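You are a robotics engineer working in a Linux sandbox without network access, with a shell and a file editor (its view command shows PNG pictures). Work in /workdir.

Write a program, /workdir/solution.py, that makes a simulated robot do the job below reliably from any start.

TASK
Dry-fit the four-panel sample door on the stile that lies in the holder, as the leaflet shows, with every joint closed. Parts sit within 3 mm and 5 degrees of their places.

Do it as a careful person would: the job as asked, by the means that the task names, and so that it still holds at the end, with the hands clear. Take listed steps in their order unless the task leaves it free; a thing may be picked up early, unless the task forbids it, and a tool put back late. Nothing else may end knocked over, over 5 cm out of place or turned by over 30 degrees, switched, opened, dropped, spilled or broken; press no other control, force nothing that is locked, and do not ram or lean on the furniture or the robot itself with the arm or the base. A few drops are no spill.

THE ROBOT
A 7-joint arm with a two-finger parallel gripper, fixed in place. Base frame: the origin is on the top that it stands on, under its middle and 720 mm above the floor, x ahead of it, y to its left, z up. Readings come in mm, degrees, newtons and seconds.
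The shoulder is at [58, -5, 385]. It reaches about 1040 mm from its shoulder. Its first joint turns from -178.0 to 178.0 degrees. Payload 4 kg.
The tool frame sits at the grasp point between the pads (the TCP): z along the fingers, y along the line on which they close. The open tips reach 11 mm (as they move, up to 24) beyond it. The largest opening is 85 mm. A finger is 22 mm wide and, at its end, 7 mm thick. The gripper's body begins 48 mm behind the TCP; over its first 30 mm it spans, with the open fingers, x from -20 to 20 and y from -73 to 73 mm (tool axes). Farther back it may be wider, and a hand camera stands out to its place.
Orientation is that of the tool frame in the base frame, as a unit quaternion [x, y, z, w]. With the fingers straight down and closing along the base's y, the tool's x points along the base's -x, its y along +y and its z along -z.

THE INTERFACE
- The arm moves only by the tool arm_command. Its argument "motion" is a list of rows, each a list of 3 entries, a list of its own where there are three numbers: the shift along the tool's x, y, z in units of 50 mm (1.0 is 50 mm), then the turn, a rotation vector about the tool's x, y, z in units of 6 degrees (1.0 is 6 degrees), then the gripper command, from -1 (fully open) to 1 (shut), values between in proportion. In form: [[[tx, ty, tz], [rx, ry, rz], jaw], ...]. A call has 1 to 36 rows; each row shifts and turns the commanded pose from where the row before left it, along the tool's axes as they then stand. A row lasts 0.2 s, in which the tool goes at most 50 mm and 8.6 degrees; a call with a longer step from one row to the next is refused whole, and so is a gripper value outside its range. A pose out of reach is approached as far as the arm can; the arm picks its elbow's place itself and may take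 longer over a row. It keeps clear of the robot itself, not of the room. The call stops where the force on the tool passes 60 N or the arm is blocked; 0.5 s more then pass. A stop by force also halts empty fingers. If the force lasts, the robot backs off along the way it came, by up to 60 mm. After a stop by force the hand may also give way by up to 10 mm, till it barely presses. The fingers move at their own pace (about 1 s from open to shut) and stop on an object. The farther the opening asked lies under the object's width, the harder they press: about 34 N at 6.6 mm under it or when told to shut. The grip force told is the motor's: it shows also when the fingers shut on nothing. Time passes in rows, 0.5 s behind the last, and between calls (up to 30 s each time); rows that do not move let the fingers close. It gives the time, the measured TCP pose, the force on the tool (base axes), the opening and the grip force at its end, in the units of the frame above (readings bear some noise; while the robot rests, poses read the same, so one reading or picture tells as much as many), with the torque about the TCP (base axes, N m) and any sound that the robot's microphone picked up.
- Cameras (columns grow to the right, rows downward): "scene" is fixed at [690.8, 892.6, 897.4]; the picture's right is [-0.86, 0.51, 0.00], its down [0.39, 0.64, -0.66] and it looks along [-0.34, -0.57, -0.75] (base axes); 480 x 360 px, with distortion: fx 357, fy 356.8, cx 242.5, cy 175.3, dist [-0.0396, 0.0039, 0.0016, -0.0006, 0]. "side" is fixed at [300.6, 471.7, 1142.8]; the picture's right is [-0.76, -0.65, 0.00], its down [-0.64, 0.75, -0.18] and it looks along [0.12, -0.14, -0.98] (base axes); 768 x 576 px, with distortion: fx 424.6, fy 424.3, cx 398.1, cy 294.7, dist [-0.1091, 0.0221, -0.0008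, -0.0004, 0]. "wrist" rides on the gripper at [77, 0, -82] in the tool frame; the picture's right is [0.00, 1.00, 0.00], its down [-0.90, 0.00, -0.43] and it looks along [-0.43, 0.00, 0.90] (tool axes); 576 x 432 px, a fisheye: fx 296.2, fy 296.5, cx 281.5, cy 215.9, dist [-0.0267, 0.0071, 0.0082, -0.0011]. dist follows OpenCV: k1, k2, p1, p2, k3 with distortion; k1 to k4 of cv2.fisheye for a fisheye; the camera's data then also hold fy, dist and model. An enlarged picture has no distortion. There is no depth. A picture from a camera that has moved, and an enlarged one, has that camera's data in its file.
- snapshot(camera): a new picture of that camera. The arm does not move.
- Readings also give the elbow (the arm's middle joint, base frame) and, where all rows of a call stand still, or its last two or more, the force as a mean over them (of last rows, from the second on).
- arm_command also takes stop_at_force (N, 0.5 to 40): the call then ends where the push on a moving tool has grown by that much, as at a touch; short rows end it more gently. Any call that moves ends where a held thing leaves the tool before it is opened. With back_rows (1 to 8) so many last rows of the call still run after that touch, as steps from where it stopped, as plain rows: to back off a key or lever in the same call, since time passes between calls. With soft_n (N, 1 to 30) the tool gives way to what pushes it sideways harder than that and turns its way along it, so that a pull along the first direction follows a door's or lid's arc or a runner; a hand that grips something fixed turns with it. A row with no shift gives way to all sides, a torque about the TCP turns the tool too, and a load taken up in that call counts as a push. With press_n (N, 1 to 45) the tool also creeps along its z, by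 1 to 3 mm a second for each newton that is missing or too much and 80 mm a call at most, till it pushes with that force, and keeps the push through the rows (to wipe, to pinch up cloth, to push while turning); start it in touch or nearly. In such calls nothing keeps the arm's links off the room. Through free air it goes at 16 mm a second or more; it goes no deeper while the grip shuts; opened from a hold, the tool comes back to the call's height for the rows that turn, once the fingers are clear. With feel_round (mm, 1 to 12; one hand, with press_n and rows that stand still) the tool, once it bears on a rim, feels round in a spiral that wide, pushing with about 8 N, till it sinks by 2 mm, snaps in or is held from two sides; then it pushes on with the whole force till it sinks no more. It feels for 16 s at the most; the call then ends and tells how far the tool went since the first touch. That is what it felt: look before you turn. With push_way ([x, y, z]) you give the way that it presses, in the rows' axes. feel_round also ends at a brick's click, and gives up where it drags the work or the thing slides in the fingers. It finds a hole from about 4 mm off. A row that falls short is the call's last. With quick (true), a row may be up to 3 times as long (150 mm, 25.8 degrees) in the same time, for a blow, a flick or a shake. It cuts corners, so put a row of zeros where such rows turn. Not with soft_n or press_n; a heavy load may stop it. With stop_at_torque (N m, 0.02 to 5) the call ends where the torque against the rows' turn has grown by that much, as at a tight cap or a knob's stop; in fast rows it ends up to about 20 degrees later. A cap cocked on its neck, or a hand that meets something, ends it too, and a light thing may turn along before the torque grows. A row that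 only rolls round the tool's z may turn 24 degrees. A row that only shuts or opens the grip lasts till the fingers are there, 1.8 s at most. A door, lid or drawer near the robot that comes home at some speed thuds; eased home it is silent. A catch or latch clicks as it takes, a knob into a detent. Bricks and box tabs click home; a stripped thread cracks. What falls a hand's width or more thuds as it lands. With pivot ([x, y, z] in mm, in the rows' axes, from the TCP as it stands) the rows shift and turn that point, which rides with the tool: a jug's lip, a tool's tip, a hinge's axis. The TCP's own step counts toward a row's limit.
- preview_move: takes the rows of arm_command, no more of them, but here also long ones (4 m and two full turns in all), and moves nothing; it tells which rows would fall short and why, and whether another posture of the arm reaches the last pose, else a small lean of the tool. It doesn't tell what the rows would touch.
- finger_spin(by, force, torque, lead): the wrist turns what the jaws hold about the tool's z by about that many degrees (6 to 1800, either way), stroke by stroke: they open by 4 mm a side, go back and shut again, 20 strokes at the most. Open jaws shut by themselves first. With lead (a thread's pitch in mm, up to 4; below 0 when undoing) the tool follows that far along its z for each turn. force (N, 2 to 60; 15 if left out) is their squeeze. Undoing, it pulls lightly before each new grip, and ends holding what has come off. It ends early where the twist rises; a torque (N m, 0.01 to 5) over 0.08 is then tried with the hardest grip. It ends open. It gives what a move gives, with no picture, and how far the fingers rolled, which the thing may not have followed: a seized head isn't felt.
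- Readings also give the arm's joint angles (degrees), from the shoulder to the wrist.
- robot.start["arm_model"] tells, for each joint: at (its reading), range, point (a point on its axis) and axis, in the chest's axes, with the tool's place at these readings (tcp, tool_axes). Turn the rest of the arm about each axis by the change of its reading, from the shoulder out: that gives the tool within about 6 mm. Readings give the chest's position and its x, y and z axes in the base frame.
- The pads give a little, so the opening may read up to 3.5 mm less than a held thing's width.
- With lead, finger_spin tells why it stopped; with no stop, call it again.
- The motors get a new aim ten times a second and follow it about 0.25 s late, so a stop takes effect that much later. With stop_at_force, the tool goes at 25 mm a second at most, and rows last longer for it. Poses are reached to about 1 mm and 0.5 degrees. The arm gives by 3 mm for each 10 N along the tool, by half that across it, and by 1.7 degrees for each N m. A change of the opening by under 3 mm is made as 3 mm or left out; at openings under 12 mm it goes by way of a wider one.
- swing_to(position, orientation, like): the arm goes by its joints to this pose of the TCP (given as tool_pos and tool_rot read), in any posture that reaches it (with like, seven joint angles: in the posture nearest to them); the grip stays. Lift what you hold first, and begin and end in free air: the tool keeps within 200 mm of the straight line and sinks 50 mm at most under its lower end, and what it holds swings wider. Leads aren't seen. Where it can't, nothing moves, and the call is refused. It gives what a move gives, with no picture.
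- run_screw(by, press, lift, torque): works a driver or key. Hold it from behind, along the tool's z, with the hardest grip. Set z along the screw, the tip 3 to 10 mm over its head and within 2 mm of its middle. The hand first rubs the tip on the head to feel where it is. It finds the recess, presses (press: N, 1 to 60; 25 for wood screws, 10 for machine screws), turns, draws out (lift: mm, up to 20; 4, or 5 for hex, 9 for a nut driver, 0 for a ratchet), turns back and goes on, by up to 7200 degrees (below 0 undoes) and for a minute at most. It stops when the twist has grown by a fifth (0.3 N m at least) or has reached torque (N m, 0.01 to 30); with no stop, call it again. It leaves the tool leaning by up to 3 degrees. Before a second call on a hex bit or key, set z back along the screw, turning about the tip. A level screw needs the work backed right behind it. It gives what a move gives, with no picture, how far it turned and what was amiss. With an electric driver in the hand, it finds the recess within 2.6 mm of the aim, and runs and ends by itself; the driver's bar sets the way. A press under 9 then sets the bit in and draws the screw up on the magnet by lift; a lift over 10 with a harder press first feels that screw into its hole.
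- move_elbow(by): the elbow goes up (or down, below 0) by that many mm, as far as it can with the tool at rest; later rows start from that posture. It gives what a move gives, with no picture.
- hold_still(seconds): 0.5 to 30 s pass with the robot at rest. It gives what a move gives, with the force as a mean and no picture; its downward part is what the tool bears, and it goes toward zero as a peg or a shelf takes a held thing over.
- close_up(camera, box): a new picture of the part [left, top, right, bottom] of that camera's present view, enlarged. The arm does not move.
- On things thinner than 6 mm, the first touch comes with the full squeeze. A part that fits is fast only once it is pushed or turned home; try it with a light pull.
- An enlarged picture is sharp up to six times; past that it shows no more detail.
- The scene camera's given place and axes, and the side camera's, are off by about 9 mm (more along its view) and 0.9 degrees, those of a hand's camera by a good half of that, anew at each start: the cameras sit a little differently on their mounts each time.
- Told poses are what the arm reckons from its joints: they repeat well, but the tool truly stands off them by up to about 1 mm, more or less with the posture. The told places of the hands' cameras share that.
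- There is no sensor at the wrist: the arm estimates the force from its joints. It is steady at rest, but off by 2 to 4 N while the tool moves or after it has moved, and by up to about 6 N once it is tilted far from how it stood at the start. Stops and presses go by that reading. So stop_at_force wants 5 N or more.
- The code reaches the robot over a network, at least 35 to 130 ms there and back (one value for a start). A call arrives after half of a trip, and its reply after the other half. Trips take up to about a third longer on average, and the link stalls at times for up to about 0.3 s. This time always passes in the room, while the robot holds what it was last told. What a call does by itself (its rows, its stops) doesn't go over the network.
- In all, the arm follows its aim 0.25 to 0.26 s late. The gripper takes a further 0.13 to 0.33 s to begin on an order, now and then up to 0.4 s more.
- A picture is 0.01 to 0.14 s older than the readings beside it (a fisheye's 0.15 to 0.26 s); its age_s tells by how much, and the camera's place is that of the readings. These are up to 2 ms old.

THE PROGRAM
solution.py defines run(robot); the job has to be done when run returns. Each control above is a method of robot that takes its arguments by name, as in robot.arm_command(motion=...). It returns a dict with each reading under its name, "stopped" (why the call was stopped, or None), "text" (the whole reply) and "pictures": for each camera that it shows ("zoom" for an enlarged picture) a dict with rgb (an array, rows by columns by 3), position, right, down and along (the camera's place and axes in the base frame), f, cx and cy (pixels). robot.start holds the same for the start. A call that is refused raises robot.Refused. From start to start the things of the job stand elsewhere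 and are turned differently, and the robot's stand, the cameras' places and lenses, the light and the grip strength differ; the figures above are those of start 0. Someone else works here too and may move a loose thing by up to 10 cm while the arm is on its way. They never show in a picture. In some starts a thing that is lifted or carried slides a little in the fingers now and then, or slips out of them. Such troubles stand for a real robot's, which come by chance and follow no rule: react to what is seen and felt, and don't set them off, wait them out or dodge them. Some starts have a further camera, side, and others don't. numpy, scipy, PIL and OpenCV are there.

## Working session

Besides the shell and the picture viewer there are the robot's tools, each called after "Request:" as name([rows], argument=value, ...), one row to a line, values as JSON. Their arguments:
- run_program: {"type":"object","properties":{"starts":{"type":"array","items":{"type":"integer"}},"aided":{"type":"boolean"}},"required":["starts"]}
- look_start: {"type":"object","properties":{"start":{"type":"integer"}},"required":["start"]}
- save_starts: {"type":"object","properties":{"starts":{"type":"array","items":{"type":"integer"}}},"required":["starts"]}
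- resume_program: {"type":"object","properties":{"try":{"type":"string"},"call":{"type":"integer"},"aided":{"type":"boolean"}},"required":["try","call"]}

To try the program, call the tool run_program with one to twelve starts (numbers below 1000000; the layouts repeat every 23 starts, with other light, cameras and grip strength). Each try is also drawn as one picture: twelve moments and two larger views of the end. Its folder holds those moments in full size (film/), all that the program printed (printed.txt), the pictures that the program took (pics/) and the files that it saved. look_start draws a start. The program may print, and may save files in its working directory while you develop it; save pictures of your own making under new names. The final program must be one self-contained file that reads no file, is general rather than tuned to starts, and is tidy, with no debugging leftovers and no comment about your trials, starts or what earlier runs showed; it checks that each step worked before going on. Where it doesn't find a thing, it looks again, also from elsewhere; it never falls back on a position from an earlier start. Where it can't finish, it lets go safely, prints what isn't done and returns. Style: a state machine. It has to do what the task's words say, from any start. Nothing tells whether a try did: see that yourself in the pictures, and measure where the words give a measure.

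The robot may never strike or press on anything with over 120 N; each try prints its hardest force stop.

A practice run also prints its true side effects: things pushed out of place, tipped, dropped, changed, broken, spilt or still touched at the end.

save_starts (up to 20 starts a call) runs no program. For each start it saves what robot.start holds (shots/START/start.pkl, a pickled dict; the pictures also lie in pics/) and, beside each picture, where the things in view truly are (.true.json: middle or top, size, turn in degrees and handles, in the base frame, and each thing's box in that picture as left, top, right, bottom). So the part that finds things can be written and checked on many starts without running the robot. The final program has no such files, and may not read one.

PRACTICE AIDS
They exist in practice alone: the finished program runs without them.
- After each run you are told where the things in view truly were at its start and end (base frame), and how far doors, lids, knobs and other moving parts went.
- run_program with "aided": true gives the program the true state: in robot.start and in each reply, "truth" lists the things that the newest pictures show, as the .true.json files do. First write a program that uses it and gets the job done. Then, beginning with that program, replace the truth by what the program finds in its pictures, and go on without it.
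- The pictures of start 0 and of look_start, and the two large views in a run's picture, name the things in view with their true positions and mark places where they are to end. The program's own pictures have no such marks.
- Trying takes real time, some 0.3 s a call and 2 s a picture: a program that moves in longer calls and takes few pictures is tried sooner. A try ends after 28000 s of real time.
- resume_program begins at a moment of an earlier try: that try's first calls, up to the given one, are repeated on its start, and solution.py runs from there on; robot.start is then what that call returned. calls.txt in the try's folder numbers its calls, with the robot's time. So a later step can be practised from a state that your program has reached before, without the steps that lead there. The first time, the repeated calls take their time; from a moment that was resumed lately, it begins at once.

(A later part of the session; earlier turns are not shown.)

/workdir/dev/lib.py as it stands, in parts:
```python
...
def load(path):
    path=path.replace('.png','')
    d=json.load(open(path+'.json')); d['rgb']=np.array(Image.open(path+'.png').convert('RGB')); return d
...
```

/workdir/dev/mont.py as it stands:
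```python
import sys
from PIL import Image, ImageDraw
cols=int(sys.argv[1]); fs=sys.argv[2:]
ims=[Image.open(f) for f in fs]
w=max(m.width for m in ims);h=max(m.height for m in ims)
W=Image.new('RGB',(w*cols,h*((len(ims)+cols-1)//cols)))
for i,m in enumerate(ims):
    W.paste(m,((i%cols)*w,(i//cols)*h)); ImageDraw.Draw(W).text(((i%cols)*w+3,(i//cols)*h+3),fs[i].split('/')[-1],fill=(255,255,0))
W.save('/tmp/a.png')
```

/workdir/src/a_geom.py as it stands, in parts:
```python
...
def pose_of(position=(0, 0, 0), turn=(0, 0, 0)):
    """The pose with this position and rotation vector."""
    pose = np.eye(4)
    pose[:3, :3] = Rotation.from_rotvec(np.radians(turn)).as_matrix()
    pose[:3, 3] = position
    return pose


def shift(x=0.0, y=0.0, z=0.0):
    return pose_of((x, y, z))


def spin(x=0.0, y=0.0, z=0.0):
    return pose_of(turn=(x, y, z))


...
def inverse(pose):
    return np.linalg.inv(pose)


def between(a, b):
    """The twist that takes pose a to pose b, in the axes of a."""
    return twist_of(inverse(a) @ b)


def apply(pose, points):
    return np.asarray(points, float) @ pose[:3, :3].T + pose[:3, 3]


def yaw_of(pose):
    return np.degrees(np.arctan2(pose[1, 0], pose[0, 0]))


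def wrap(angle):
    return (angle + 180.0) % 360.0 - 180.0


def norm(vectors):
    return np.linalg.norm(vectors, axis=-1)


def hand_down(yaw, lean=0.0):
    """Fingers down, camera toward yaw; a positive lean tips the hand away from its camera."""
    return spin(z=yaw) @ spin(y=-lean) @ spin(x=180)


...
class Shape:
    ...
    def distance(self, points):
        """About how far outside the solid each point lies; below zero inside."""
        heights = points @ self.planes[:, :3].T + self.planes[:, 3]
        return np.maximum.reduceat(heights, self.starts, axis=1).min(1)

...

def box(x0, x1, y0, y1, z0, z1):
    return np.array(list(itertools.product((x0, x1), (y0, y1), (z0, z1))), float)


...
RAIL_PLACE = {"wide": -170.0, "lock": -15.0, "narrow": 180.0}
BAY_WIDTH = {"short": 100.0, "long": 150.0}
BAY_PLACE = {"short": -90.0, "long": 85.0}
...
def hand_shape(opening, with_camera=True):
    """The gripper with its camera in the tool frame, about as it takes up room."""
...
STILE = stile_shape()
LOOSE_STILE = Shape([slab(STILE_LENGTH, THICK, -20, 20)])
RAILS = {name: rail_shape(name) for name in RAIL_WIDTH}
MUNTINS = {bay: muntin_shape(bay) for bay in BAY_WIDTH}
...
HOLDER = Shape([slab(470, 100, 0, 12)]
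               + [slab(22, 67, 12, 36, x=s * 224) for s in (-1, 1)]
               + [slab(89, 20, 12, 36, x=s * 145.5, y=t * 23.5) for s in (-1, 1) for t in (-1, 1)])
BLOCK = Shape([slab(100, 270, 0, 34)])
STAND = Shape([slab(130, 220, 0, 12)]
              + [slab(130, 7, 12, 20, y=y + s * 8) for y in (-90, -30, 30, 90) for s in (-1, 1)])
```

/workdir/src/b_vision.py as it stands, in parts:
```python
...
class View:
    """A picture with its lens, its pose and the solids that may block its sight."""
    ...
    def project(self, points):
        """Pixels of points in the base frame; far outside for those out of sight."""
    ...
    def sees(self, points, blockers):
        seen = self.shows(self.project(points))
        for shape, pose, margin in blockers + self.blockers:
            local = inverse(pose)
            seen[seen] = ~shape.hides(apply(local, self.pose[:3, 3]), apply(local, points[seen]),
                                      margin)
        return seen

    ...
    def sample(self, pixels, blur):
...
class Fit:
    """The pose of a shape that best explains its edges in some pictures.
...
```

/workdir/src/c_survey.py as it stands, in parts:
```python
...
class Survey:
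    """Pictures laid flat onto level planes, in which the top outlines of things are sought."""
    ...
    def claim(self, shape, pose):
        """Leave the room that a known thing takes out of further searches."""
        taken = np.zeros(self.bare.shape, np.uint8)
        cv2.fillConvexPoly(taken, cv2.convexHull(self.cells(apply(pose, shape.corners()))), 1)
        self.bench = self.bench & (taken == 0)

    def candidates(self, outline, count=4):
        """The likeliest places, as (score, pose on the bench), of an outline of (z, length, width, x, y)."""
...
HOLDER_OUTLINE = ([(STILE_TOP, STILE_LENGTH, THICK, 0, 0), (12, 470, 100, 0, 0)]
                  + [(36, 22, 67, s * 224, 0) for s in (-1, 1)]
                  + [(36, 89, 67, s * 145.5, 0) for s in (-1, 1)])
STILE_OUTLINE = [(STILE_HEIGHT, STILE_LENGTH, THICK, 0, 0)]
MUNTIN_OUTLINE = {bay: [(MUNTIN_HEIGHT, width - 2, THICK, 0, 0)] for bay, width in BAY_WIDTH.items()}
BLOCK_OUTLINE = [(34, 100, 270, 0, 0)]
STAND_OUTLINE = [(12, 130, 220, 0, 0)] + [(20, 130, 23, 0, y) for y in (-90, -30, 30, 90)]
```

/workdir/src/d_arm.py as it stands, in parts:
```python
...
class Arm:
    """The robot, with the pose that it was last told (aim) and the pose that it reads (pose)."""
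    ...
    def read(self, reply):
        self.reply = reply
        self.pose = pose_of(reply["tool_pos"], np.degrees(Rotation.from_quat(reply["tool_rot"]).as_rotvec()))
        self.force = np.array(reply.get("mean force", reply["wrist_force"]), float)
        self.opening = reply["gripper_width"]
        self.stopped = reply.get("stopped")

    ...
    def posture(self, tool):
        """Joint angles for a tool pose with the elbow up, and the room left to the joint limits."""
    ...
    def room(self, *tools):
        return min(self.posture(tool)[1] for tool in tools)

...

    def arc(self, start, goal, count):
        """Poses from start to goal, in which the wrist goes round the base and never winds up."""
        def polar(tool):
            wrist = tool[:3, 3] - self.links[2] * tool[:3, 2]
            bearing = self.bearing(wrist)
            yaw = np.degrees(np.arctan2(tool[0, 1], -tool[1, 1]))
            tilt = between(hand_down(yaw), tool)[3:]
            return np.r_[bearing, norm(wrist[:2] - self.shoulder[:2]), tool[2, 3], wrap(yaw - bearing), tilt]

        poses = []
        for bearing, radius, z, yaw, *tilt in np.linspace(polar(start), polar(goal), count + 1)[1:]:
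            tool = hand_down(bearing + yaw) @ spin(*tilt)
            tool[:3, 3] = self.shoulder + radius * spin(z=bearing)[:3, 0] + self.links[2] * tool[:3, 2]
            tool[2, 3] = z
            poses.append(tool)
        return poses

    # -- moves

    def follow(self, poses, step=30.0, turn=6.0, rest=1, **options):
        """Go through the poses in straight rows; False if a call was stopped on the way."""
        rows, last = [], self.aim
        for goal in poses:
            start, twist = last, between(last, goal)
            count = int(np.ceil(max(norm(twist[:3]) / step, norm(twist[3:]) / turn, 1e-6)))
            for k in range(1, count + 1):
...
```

View /workdir/start0/pics/000_side.png

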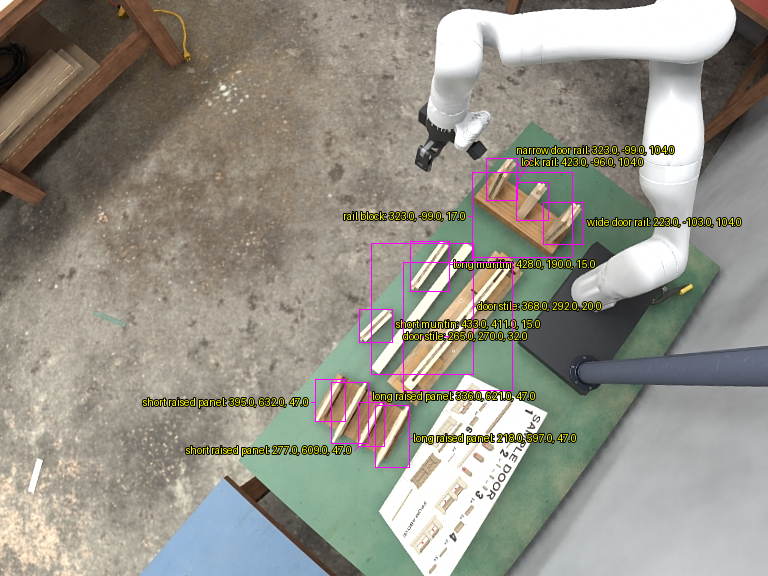

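```bash
cd /workdir; cat > dev/t5.py <<'E'
exec(open('/workdir/dev/lib.py').read())
def truth(s):
    T={}
    for f in glob.glob(f'/workdir/shots/{s}/pics/*.true.json'):
        for t in json.load(open(f))['things']:
            T[(t['name'],tuple(t['centre']))]=t
    return list(T.values())
if __name__=='__main__':
  for s in range(12):
    T=truth(s); d=[t for t in T if t['name']=='door stile' and t['tilt']==0][0]
    D=shift(*d['centre'][:2])@spin(z=d['yaw'])
    st=pickle.load(open(f'/workdir/shots/{s}/start.pkl','rb'))
    print(s,d['centre'],d['yaw'],'tcp',st['tool_pos'],'yaw %.0f'%yaw_of(pose_of(turn=np.degrees(Rotation.from_quat(st['tool_rot']).as_rotvec()))),st['joint angles'])
    print('   ','; '.join('%s %s %.0f'%(''.join(w[0] for w in t['name'].split()),apply(inverse(D),t['centre'])[:2].round().astype(int).tolist(),wrap(t['yaw']-d['yaw'])) for t in sorted(T,key=lambda t:t['name']) if t is not d))
E
python3 dev/t5.py
```

```text
0 [265.0, 270.0, 32.0] 90.0 tcp [541.3, 50.0, 309.2] yaw 180 [-26.9, 40.8, -58.2, 86.0, 35.5, 73.0, 144.5]
    ds [22, -103] 3; lr [-366, -158] 2; lm [-80, -163] 5; lrp [351, -71] 11; lrp [327, 47] 11; ndr [-369, -58] 2; rb [-369, -58] 2; sm [141, -168] -5; srp [362, -130] 11; srp [339, -12] 11; wdr [-373, 42] 2
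1 [265.0, 270.0, 32.0] 90.0 tcp [-27.7, 525.8, 275.7] yaw 180 [101.1, 36.5, 3.1, 79.6, -2.1, 64.0, 82.3]
    ds [19, -104] 1; l [271, 292] 3; lr [-295, -92] 28; lm [-42, -166] -1; lrp [383, -43] 23; lrp [336, 67] 23; ndr [-342, -4] 28; ps [371, -15] 23; sm [175, -158] 6; srp [407, -98] 23; srp [359, 12] 23; wdr [-390, 84] 28
2 [308.0, -67.0, 32.0] 45.0 tcp [469.8, -271.3, 361.8] yaw 180 [-16.0, 28.1, 28.5, 80.3, -13.4, 75.0, -135.0]
    ds [-16, -96] 2; lr [-335, -48] 8; lm [-115, -161] 4; lrp [401, -56] 16; lrp [368, 59] 16; ndr [-349, 51] 8; sm [156, -168] -2; srp [418, -114] 16; srp [385, 1] 16; wdr [-363, 150] 8
3 [265.0, 270.0, 32.0] 90.0 tcp [538.6, 72.8, 306.0] yaw 180 [-24.8, 42.0, -59.9, 86.1, 37.1, 73.4, 140.5]
    ds [3, -84] 1; lr [-380, -120] -6; lm [-124, -157] -1; lrp [368, -48] 14; lrp [338, 68] 14; ndr [-370, -20] -6; rb [-370, -20] -6; sm [118, -148] 2; srp [382, -107] 14; srp [353, 10] 14; wdr [-360, 79] -6
4 [265.0, 270.0, 32.0] 90.0 tcp [-4.7, 460.5, 326.3] yaw 180 [93.7, 25.3, -6.2, 89.2, 2.9, 65.5, 79.6]
    ds [-13, -102] -2; l [347, 283] -10; lr [-395, -99] -22; lm [-119, -173] -3; lrp [363, -31] -8; lrp [380, 88] -8; ndr [-358, -6] -22; sm [155, -183] -2; srp [354, -90] -8; srp [371, 28] -8; wdr [-320, 87] -22
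5 [308.0, -67.0, 32.0] 45.0 tcp [524.2, -143.7, 364.1] yaw 180 [10.6, 30.3, 46.1, 81.7, -21.9, 77.1, -143.6]
    ds [-5, -93] -1; lr [-304, -68] 18; lm [-88, -157] -11; lrp [334, -73] -31; lrp [397, 30] -31; ndr [-336, 28] 18; sm [95, -153] -7; srp [304, -124] -31; srp [366, -22] -31; wdr [-367, 122] 18
6 [265.0, 270.0, 32.0] 90.0 tcp [537.3, 183.6, 264.1] yaw 180 [-0.7, 40.3, -37.7, 84.5, 26.1, 64.1, 138.2]
    ds [-11, -100] 2; lr [-320, -125] 21; lm [-64, -160] -6; lrp [325, -7] -8; lrp [343, 112] -8; ndr [-357, -32] 21; rb [-357, -32] 21; sm [174, -164] -10; srp [317, -67] -8; srp [334, 52] -8; wdr [-393, 61] 21
7 [308.0, -67.0, 32.0] 45.0 tcp [450.9, -360.2, 264.4] yaw 180 [-39.0, 37.0, 6.6, 80.9, -4.4, 62.3, -133.7]
    ds [4, -110] 0; lr [-321, -51] 14; lm [-73, -159] 2; lrp [359, -11] 23; lrp [312, 100] 23; ndr [-345, 47] 14; sm [145, -169] -10; srp [381, -66] 23; srp [335, 45] 23; wdr [-368, 144] 14
8 [265.0, 270.0, 32.0] 90.0 tcp [-11.2, 493.4, 270.8] yaw 180 [92.3, 33.2, -9.2, 87.4, 5.8, 59.9, 76.9]
    ds [-10, -92] -1; l [239, 248] -1; lr [-315, -124] 1; lm [-33, -165] 3; lrp [388, -21] -3; lrp [395, 99] -3; ndr [-316, -24] 1; ps [389, 9] -3; sm [150, -164] -16; srp [384, -81] -3; srp [391, 39] -3; wdr [-318, 76] 1
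9 [265.0, 220.0, 32.0] 90.0 tcp [548.0, 267.7, 278.1] yaw 180 [16.4, 41.7, -23.3, 72.9, 16.4, 68.6, 139.7]
    ds [48, -98] 4; lr [-327, -85] 27; lm [-67, -159] -4; lrp [378, -70] -12; lrp [403, 47] -12; ndr [-373, 4] 27; sm [124, -162] 2; srp [365, -129] -12; srp [391, -12] -12; wdr [-418, 94] 27
10 [265.0, 270.0, 32.0] 90.0 tcp [450.5, 328.2, 353.0] yaw 180 [34.5, 30.2, -9.1, 76.2, 4.7, 74.0, 136.3]
    ds [44, -101] -2; lr [-393, -133] -15; lm [-133, -163] 8; lrp [391, -37] -4; lrp [400, 83] -4; ndr [-368, -37] -15; sm [112, -166] 1; srp [387, -96] -4; srp [396, 23] -4; wdr [-342, 60] -15
11 [265.0, 270.0, 32.0] 90.0 tcp [96.0, 449.8, 359.3] yaw 180 [81.0, 21.9, -6.2, 88.1, 2.5, 70.1, 92.5]
    ds [32, -107] 1; l [338, 265] 1; lr [-330, -97] 13; lm [-84, -173] -3; lrp [376, -85] 2; lrp [372, 35] 2; ndr [-353, 0] 13; sm [112, -156] 1; srp [378, -145] 2; srp [374, -25] 2; wdr [-377, 98] 13
```

```bash
cd /workdir; python3 dev/mont.py 3 runs/009_start0/pics/0{04,06,09,12,14}_wrist.png runs/009_start0/pics/000_wrist.png
```

```text
(no output)
```

View /tmp/a.png

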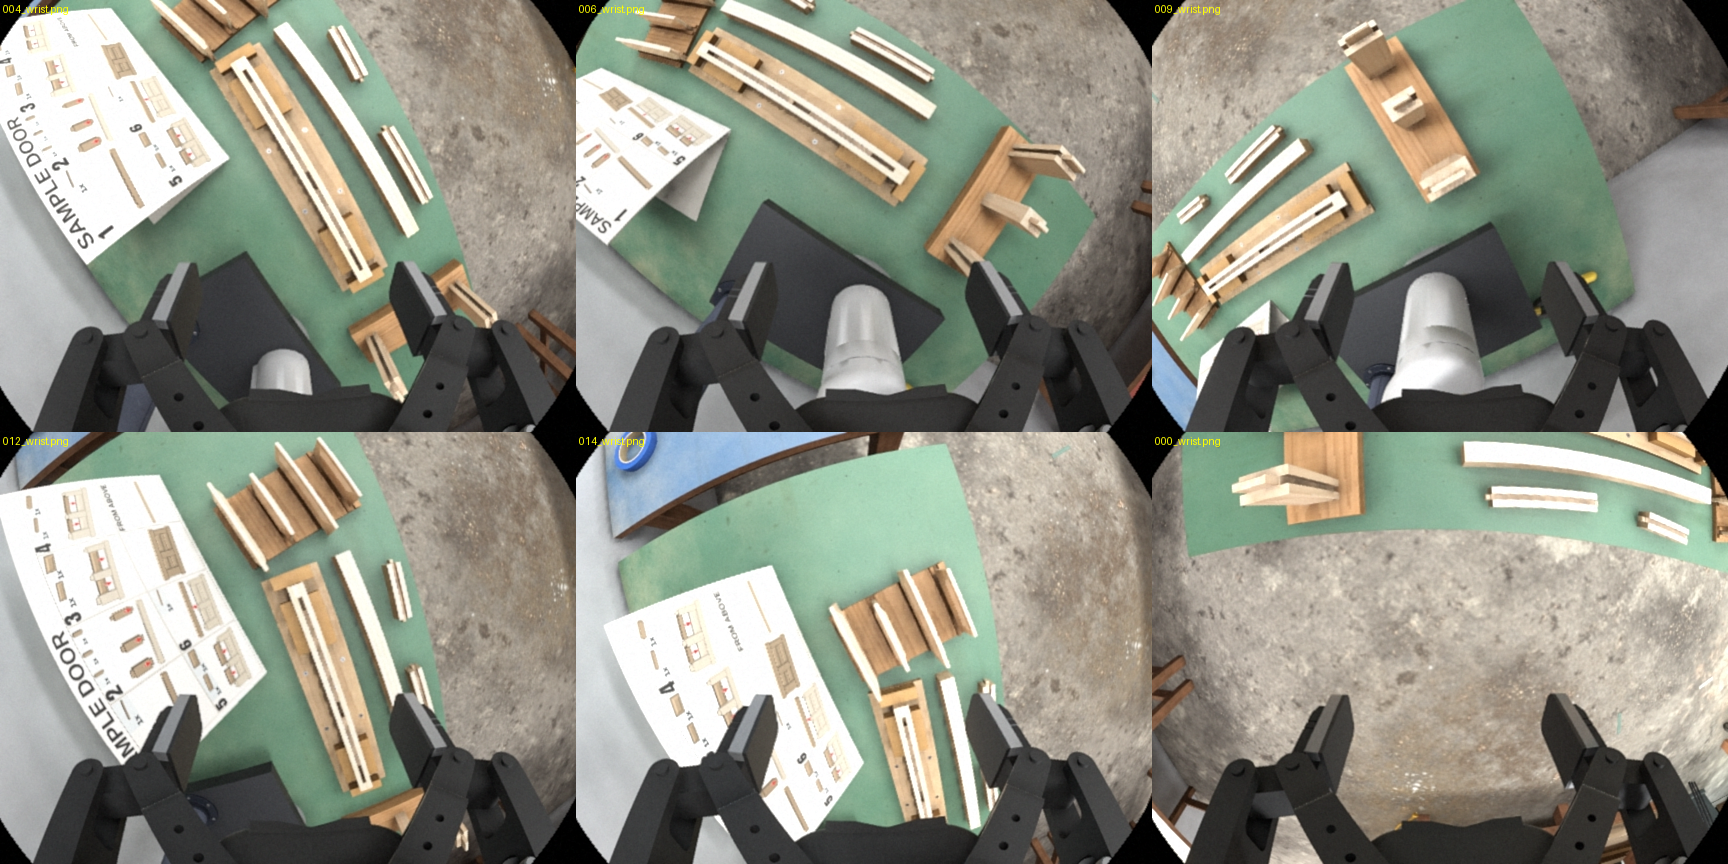

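```bash
cd /workdir; cat > dev/t6.py <<'E'
exec(open('/workdir/dev/lib.py').read())
def truth(s):
    T={}
    for f in glob.glob(f'/workdir/shots/{s}/pics/*.true.json'):
        for t in json.load(open(f))['things']:
            T[(t['name'],tuple(t['centre']))]=t
    return list(T.values())
def views(s,run='009'):
    st=pickle.load(open(f'/workdir/shots/{s}/start.pkl','rb'))
    tool=pose_of(st['tool_pos'],np.degrees(Rotation.from_quat(st['tool_rot']).as_rotvec()))
    cam=inverse(tool)@View(st['pictures']['wrist']).told
    V=[]
    for f in sorted(glob.glob(f'/workdir/runs/{run}_start{s}/pics/*_wrist.png'))[1:]:
        v=View(load(f)); v.blockers=[(hand_shape(85,False),v.told@inverse(cam),1.0)]; V.append(v)
    return V
if __name__=='__main__':
  for s in (0,1,2,3,5,6,8,9,10):
    T=truth(s); V=views(s); t0=time.time()
    d=[t for t in T if t['name']=='door stile' and t['tilt']==0][0]
    S=Survey(V,d['centre'],600)
    def mid(names):
        L=[t for t in T if any(n in t['name'] for n in names)]; return np.mean([t['centre'] for t in L],0),L[0]['yaw']
    print(s)
    for name,out,shape,tr in (('holder',HOLDER_OUTLINE,HOLDER,(d['centre'],d['yaw'])),('block',BLOCK_OUTLINE,BLOCK,mid(['door rail','lock rail'])),('stand',STAND_OUTLINE,STAND,mid(['raised'])),
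        ('stile',STILE_OUTLINE,LOOSE_STILE,[(t['centre'],t['yaw']) for t in T if t['name']=='door stile' and t['tilt']][0]),('lm',MUNTIN_OUTLINE['long'],MUNTINS['long'],mid(['long muntin'])),('sm',MUNTIN_OUTLINE['short'],MUNTINS['short'],mid(['short muntin']))):
        C=S.candidates(out,3)
        print('  ',name,'  '.join('%.2f d%.0f a%.0f'%(c,norm(p[:2,3]-tr[0][:2]),wrap(2*(yaw_of(p)-tr[1]))/2) for c,p in C))
        S.claim(shape,shift(*tr[0][:2])@spin(z=tr[1]))
    print('   t',time.time()-t0)
E
python3 dev/t6.py
```

```text
0
   holder 0.39 d4 a-0  0.34 d27 a-3  0.33 d12 a-0
   block 0.46 d2 a-2  0.40 d32 a1  0.40 d73 a-2
   stand 0.32 d4 a1  0.30 d13 a1  0.30 d20 a4
   stile 0.53 d2 a-0  0.40 d51 a15  0.37 d14 a6
   lm 0.41 d4 a1  0.34 d46 a-11  0.33 d306 a16
   sm 0.38 d3 a-4  0.33 d300 a8  0.32 d610 a-82
   t 3.7392311096191406
1
   holder 0.41 d7 a-0  0.34 d12 a-0  0.33 d19 a-0
   block 0.46 d3 a2  0.41 d29 a-1  0.38 d563 a-28
   stand 0.35 d10 a1  0.34 d15 a1  0.32 d29 a1
   stile 0.50 d7 a2  0.35 d437 a-2  0.34 d582 a0
   lm 0.37 d10 a1  0.36 d474 a-83  0.35 d410 a1
   sm 0.39 d602 a-6  0.36 d364 a-9  0.35 d8 a3
   t 3.0264103412628174
2
   holder 0.41 d4 a0  0.34 d11 a0  0.33 d25 a0
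   block 0.40 d7 a1  0.36 d45 a-2  0.34 d24 a-2
   stand 0.34 d10 a2  0.33 d24 a2  0.32 d15 a2
   stile 0.51 d8 a-0  0.36 d482 a19  0.35 d40 a20
   lm 0.46 d7 a-1  0.33 d21 a8  0.33 d483 a-10
   sm 0.42 d12 a2  0.35 d352 a-1  0.32 d463 a89
   t 3.0055224895477295
3
   holder 0.41 d6 a-0  0.37 d12 a-0  0.33 d22 a-0
   block 0.49 d7 a0  0.43 d27 a0  0.43 d45 a0
   stand 0.34 d10 a1  0.32 d17 a1  0.31 d24 a1
   stile 0.54 d6 a0  0.44 d114 a0  0.39 d42 a-22
   lm 0.44 d7 a4  0.41 d459 a-11  0.37 d486 a82
   sm 0.43 d345 a-11  0.42 d7 a4  0.36 d370 a-23
   t 2.9051740169525146
5
   holder 0.43 d4 a0  0.37 d26 a3  0.34 d19 a2
   block 0.43 d5 a0  0.36 d24 a3  0.35 d247 a66
   stand 0.36 d4 a1  0.35 d17 a1  0.34 d26 a1
   stile 0.55 d5 a-0  0.37 d43 a-10  0.35 d456 a-10
   lm 0.43 d7 a-1  0.34 d218 a-61  0.32 d121 a14
   sm 0.39 d6 a-5  0.34 d286 a16  0.32 d18 a-8
   t 3.015347719192505
6
   holder 0.39 d3 a-0  0.34 d21 a-3  0.34 d15 a-0
   block 0.53 d3 a0  0.37 d34 a0  0.37 d49 a0
   stand 0.31 d9 a2  0.29 d22 a-4  0.27 d20 a-1
   stile 0.51 d4 a1  0.38 d49 a-0  0.35 d456 a-0
   lm 0.43 d7 a3  0.39 d468 a-78  0.33 d476 a-78
   sm 0.36 d483 a-74  0.35 d9 a1  0.35 d392 a7
   t 2.7779595851898193
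8
   holder 0.41 d7 a-0  0.35 d12 a-0  0.34 d22 a-0
   block 0.45 d9 a-1  0.41 d43 a-1  0.37 d206 a89
   stand 0.34 d12 a0  0.34 d33 a3  0.32 d12 a0
   stile 0.52 d6 a-0  0.44 d39 a-0  0.38 d134 a-0
   lm 0.43 d9 a3  0.33 d358 a-9  0.32 d143 a3
   sm 0.41 d9 a4  0.35 d336 a13  0.31 d391 a7
   t 3.002579689025879
9
   holder 0.44 d4 a-0  0.37 d18 a-0  0.36 d12 a-0
   block 0.47 d3 a0  0.38 d29 a0  0.33 d632 a63
   stand 0.36 d2 a0  0.34 d20 a0  0.32 d20 a0
   stile 0.62 d3 a0  0.39 d12 a-1  0.39 d48 a14
   lm 0.48 d2 a-2  0.34 d15 a4  0.33 d40 a-2
   sm 0.39 d5 a4  0.35 d319 a-5  0.32 d13 a4
   t 3.0408411026000977
10
   holder 0.43 d7 a-0  0.34 d16 a-0  0.34 d19 a-0
   block 0.49 d8 a0  0.41 d14 a0  0.40 d29 a3
   stand 0.35 d11 a-2  0.32 d12 a1  0.31 d25 a-2
   stile 0.59 d7 a0  0.39 d460 a-12  0.37 d485 a-12
   lm 0.46 d7 a-2  0.42 d718 a-23  0.37 d396 a88
   sm 0.40 d9 a5  0.40 d662 a-13  0.36 d436 a-10
   t 2.9981112480163574
```

```bash
cd /workdir; cat > dev/t7.py <<'E'
exec(open('/workdir/dev/lib.py').read())
class R: pass
r=R(); r.start=pickle.load(open('/workdir/shots/0/start.pkl','rb')); arm=Arm(r)
print(arm.limits.T, arm.shoulder, arm.links)
def clearance(shape,pose,things):
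    return min(min(s.distance(apply(inverse(p)@pose,shape.points)).min(), shape.distance(apply(inverse(pose)@p,s.points)).min()) for s,p in things)
for D in (shift(265,270,32)@spin(z=90),shift(265,220,32)@spin(z=90),shift(308,-67,32)@spin(z=45)):
    rails=[(RAILS[n],D@shift(x,0,90)) for n,x in RAIL_PLACE.items()]
    for bay in ('short','long'):
        out=[]
        for side in (0,180):
            for lean in (10,15,20,25,30):
                for o in (10,17,24,31,38,45):
                    if o>BAY_WIDTH[bay]/2+7-21-5: continue
                    G=spin(z=side)@shift(o,0,35.25-30)@hand_down(0,lean)@shift(z=-23.5)
                    for drop in range(0,40,2):
                        T=D@shift(BAY_PLACE[bay],0,47.25+drop)@G
                        c=clearance(hand_shape(24),T,rails)
                        if c>3: break
                    if arm.room(T)>2: out.append((drop,side,lean,o,round(arm.room(T))))
        print(bay,sorted(out)[:6])
E
time python3 dev/t7.py
```

```text
[[-175. -126. -175.    2. -175. -117. -175.]
 [ 175.  126.  175.  145.  175.  117.  175.]] [ 60.    0.1 384.9] [420.84 314.4  309.5 ]
short [(18, 180, 15, 31, 15), (22, 0, 10, 17, 4), (22, 0, 10, 24, 6), (22, 0, 10, 31, 8), (22, 180, 10, 17, 20), (22, 180, 10, 24, 20)]
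long [(0, 0, 25, 38, 37), (0, 0, 30, 45, 31), (0, 180, 25, 38, 11), (0, 180, 30, 45, 10), (2, 0, 25, 45, 40), (2, 180, 25, 45, 11)]
short [(18, 180, 15, 31, 12), (22, 180, 10, 17, 13), (22, 180, 10, 24, 11), (22, 180, 10, 31, 9), (26, 180, 15, 24, 15), (38, 180, 10, 10, 16)]
long [(0, 0, 25, 38, 20), (0, 0, 30, 45, 15), (0, 180, 25, 38, 10), (0, 180, 30, 45, 9), (2, 0, 25, 45, 23), (2, 180, 25, 45, 10)]
short [(26, 180, 15, 24, 3), (38, 180, 15, 10, 6), (38, 180, 15, 17, 5), (38, 180, 20, 10, 12), (38, 180, 20, 17, 10), (38, 180, 20, 24, 8)]
long [(0, 0, 25, 38, 2), (0, 180, 25, 38, 10), (0, 180, 30, 45, 9), (2, 0, 25, 45, 4), (2, 180, 25, 45, 10), (4, 0, 20, 24, 5)]
real	0m6.256s
user	0m5.782s
sys	0m0.668s
```

```bash
cd /workdir; python3 - <<'E'
import re
p='src/d_arm.py'; s=open(p).read()
old=s[s.index('    def arc(self, start, goal, count):'):s.index('    # -- moves')]
new='''    def arc(self, goal):
        """Poses from here to the goal, in which the wrist goes round the base and never winds up."""
        def polar(tool, roll):
            wrist = tool[:3, 3] - self.links[2] * tool[:3, 2]
            bearing = self.bearing(wrist)
            yaw = np.degrees(np.arctan2(tool[0, 1], -tool[1, 1]))
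            tilt = between(hand_down(yaw), tool)[3:]
            return np.r_[bearing, norm(wrist[:2] - self.shoulder[:2]), tool[2, 3],
                         roll + wrap(yaw - bearing - roll), tilt]

        start, end = polar(self.aim, self.reply["joint angles"][6]), polar(goal, self.posture(goal)[0][6])
        count = int(np.ceil(max(np.abs(end - start)[[0, 3]].max() / 8, 1)))
        poses = []
        for bearing, radius, z, yaw, *tilt in np.linspace(start, end, count + 1)[1:]:
            tool = hand_down(bearing + yaw) @ spin(*tilt)
            tool[:3, 3] = self.shoulder + radius * spin(z=bearing)[:3, 0] + self.links[2] * tool[:3, 2]
            tool[2, 3] = z
            poses.append(tool)
        return poses

    def looking_at(self, point, yaw, lean, distance, ahead=0.0):
        """The tool pose that has the point this far from the camera, so many degrees above its axis."""
        tool = hand_down(yaw, lean)
        sight = apply(tool @ self.camera @ spin(x=ahead), (0, 0, distance))
        return shift(*(point - sight)) @ tool

'''
s=s.replace(old,new)
open(p,'w').write(s)
p='src/a_geom.py'; s=open(p).read()
s=s.replace('''def box(x0, x1, y0, y1, z0, z1):''','''def clearance(shape, pose, things):
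    """About how far a shape stays from the nearest of some (shape, pose) things."""
    return min((min(other.distance(apply(inverse(place) @ pose, shape.points)).min(),
                    shape.distance(apply(inverse(pose) @ place, other.points[::2])).min())
                for other, place in things), default=np.inf)


def box(x0, x1, y0, y1, z0, z1):''')
s=s.replace('''def hand_down(yaw, lean=0.0):''','''def raised(pose, by):
    return shift(z=by) @ pose


def at_height(pose, z):
    return raised(pose, z - pose[2, 3])


def hand_down(yaw, lean=0.0):''')
open(p,'w').write(s)
E
cat > dev/t8.py <<'E'
exec(open('/workdir/dev/t6.py').read().split("if __name__")[0])
for s in (0,1,2,3,5,6,8,9,10):
    T=truth(s); V=views(s); t0=time.time()
    d=[t for t in T if t['name']=='door stile' and t['tilt']==0][0]
    S=Survey(V,d['centre'],600)
    H=S.candidates(HOLDER_OUTLINE,1)[0][1]
    out=[]
    for v in V:
        f=Fit([v],STILE,H@shift(z=32),(6,6,5,.5,.5,1),[(HOLDER,H)])
        g=Fit([v],HOLDER,H,(6,6,5,.5,.5,1),[(STILE,H@shift(z=32))])
        def br(iv): 
            P=np.array([(x,0,12) for a,b in iv for x in np.linspace(a+3,b-3,8)])
            P=apply(f.pose,P); ok=v.sees(P,[])
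            return v.sample(v.project(P[ok]),0.7).mean() if ok.any() else np.nan
        out.append('%.2f %.2f A%.0f B%.0f'%(f.score,g.score,br([(-169,-149),(-31,-1)]),br([(149,169),(1,31)])))
    print(s,round(wrap(yaw_of(H)-d['yaw'])),' | '.join(out))
E
python3 dev/t8.py 2>&1 | tail -12
```

```text
0 0 1.00 0.98 A91 B168 | 0.98 0.99 A93 B146 | 1.00 0.99 A91 B181 | 1.00 0.99 A90 B162 | 1.00 0.98 A122 B176
1 0 1.00 0.98 A105 B164 | 1.00 0.94 A129 B176 | 0.97 0.94 A148 B183 | 1.00 0.96 A104 B159 | 1.00 0.97 A117 B192
2 0 0.97 0.99 A134 B179 | 0.99 0.98 A126 B194 | 0.97 0.97 A126 Bnan | 0.87 0.91 A126 B203 | 1.00 0.91 A132 B220
3 0 1.00 0.99 A115 B166 | 1.00 0.98 A118 B172 | 0.99 0.99 A122 B180 | 1.00 1.00 A109 B154 | 1.00 0.99 Anan B177
5 0 1.00 0.96 A125 B202 | 1.00 0.98 A112 B184 | 0.99 0.99 A91 Bnan | 0.95 0.94 A107 B171 | 1.00 0.94 A118 B198
6 0 0.98 0.90 A100 B155 | 0.99 0.96 A96 B150 | 1.00 0.99 A95 B185 | 1.00 0.97 A104 B178 | 1.00 0.97 A118 B182
8 0 1.00 0.99 A100 B161 | 0.99 0.98 A113 B174 | 0.99 0.98 A109 B187 | 0.99 0.88 A105 B177 | 0.99 0.96 A143 B206
9 0 1.00 0.99 A105 B184 | 1.00 0.98 A107 B169 | 0.84 0.90 A119 Bnan | 1.00 0.98 A92 B170 | 1.00 0.97 A111 B189
10 0 1.00 0.97 A101 B152 | 1.00 0.97 A123 B188 | 1.00 0.99 A104 B177 | 1.00 0.95 A98 B159 | 1.00 0.99 A116 B197
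```

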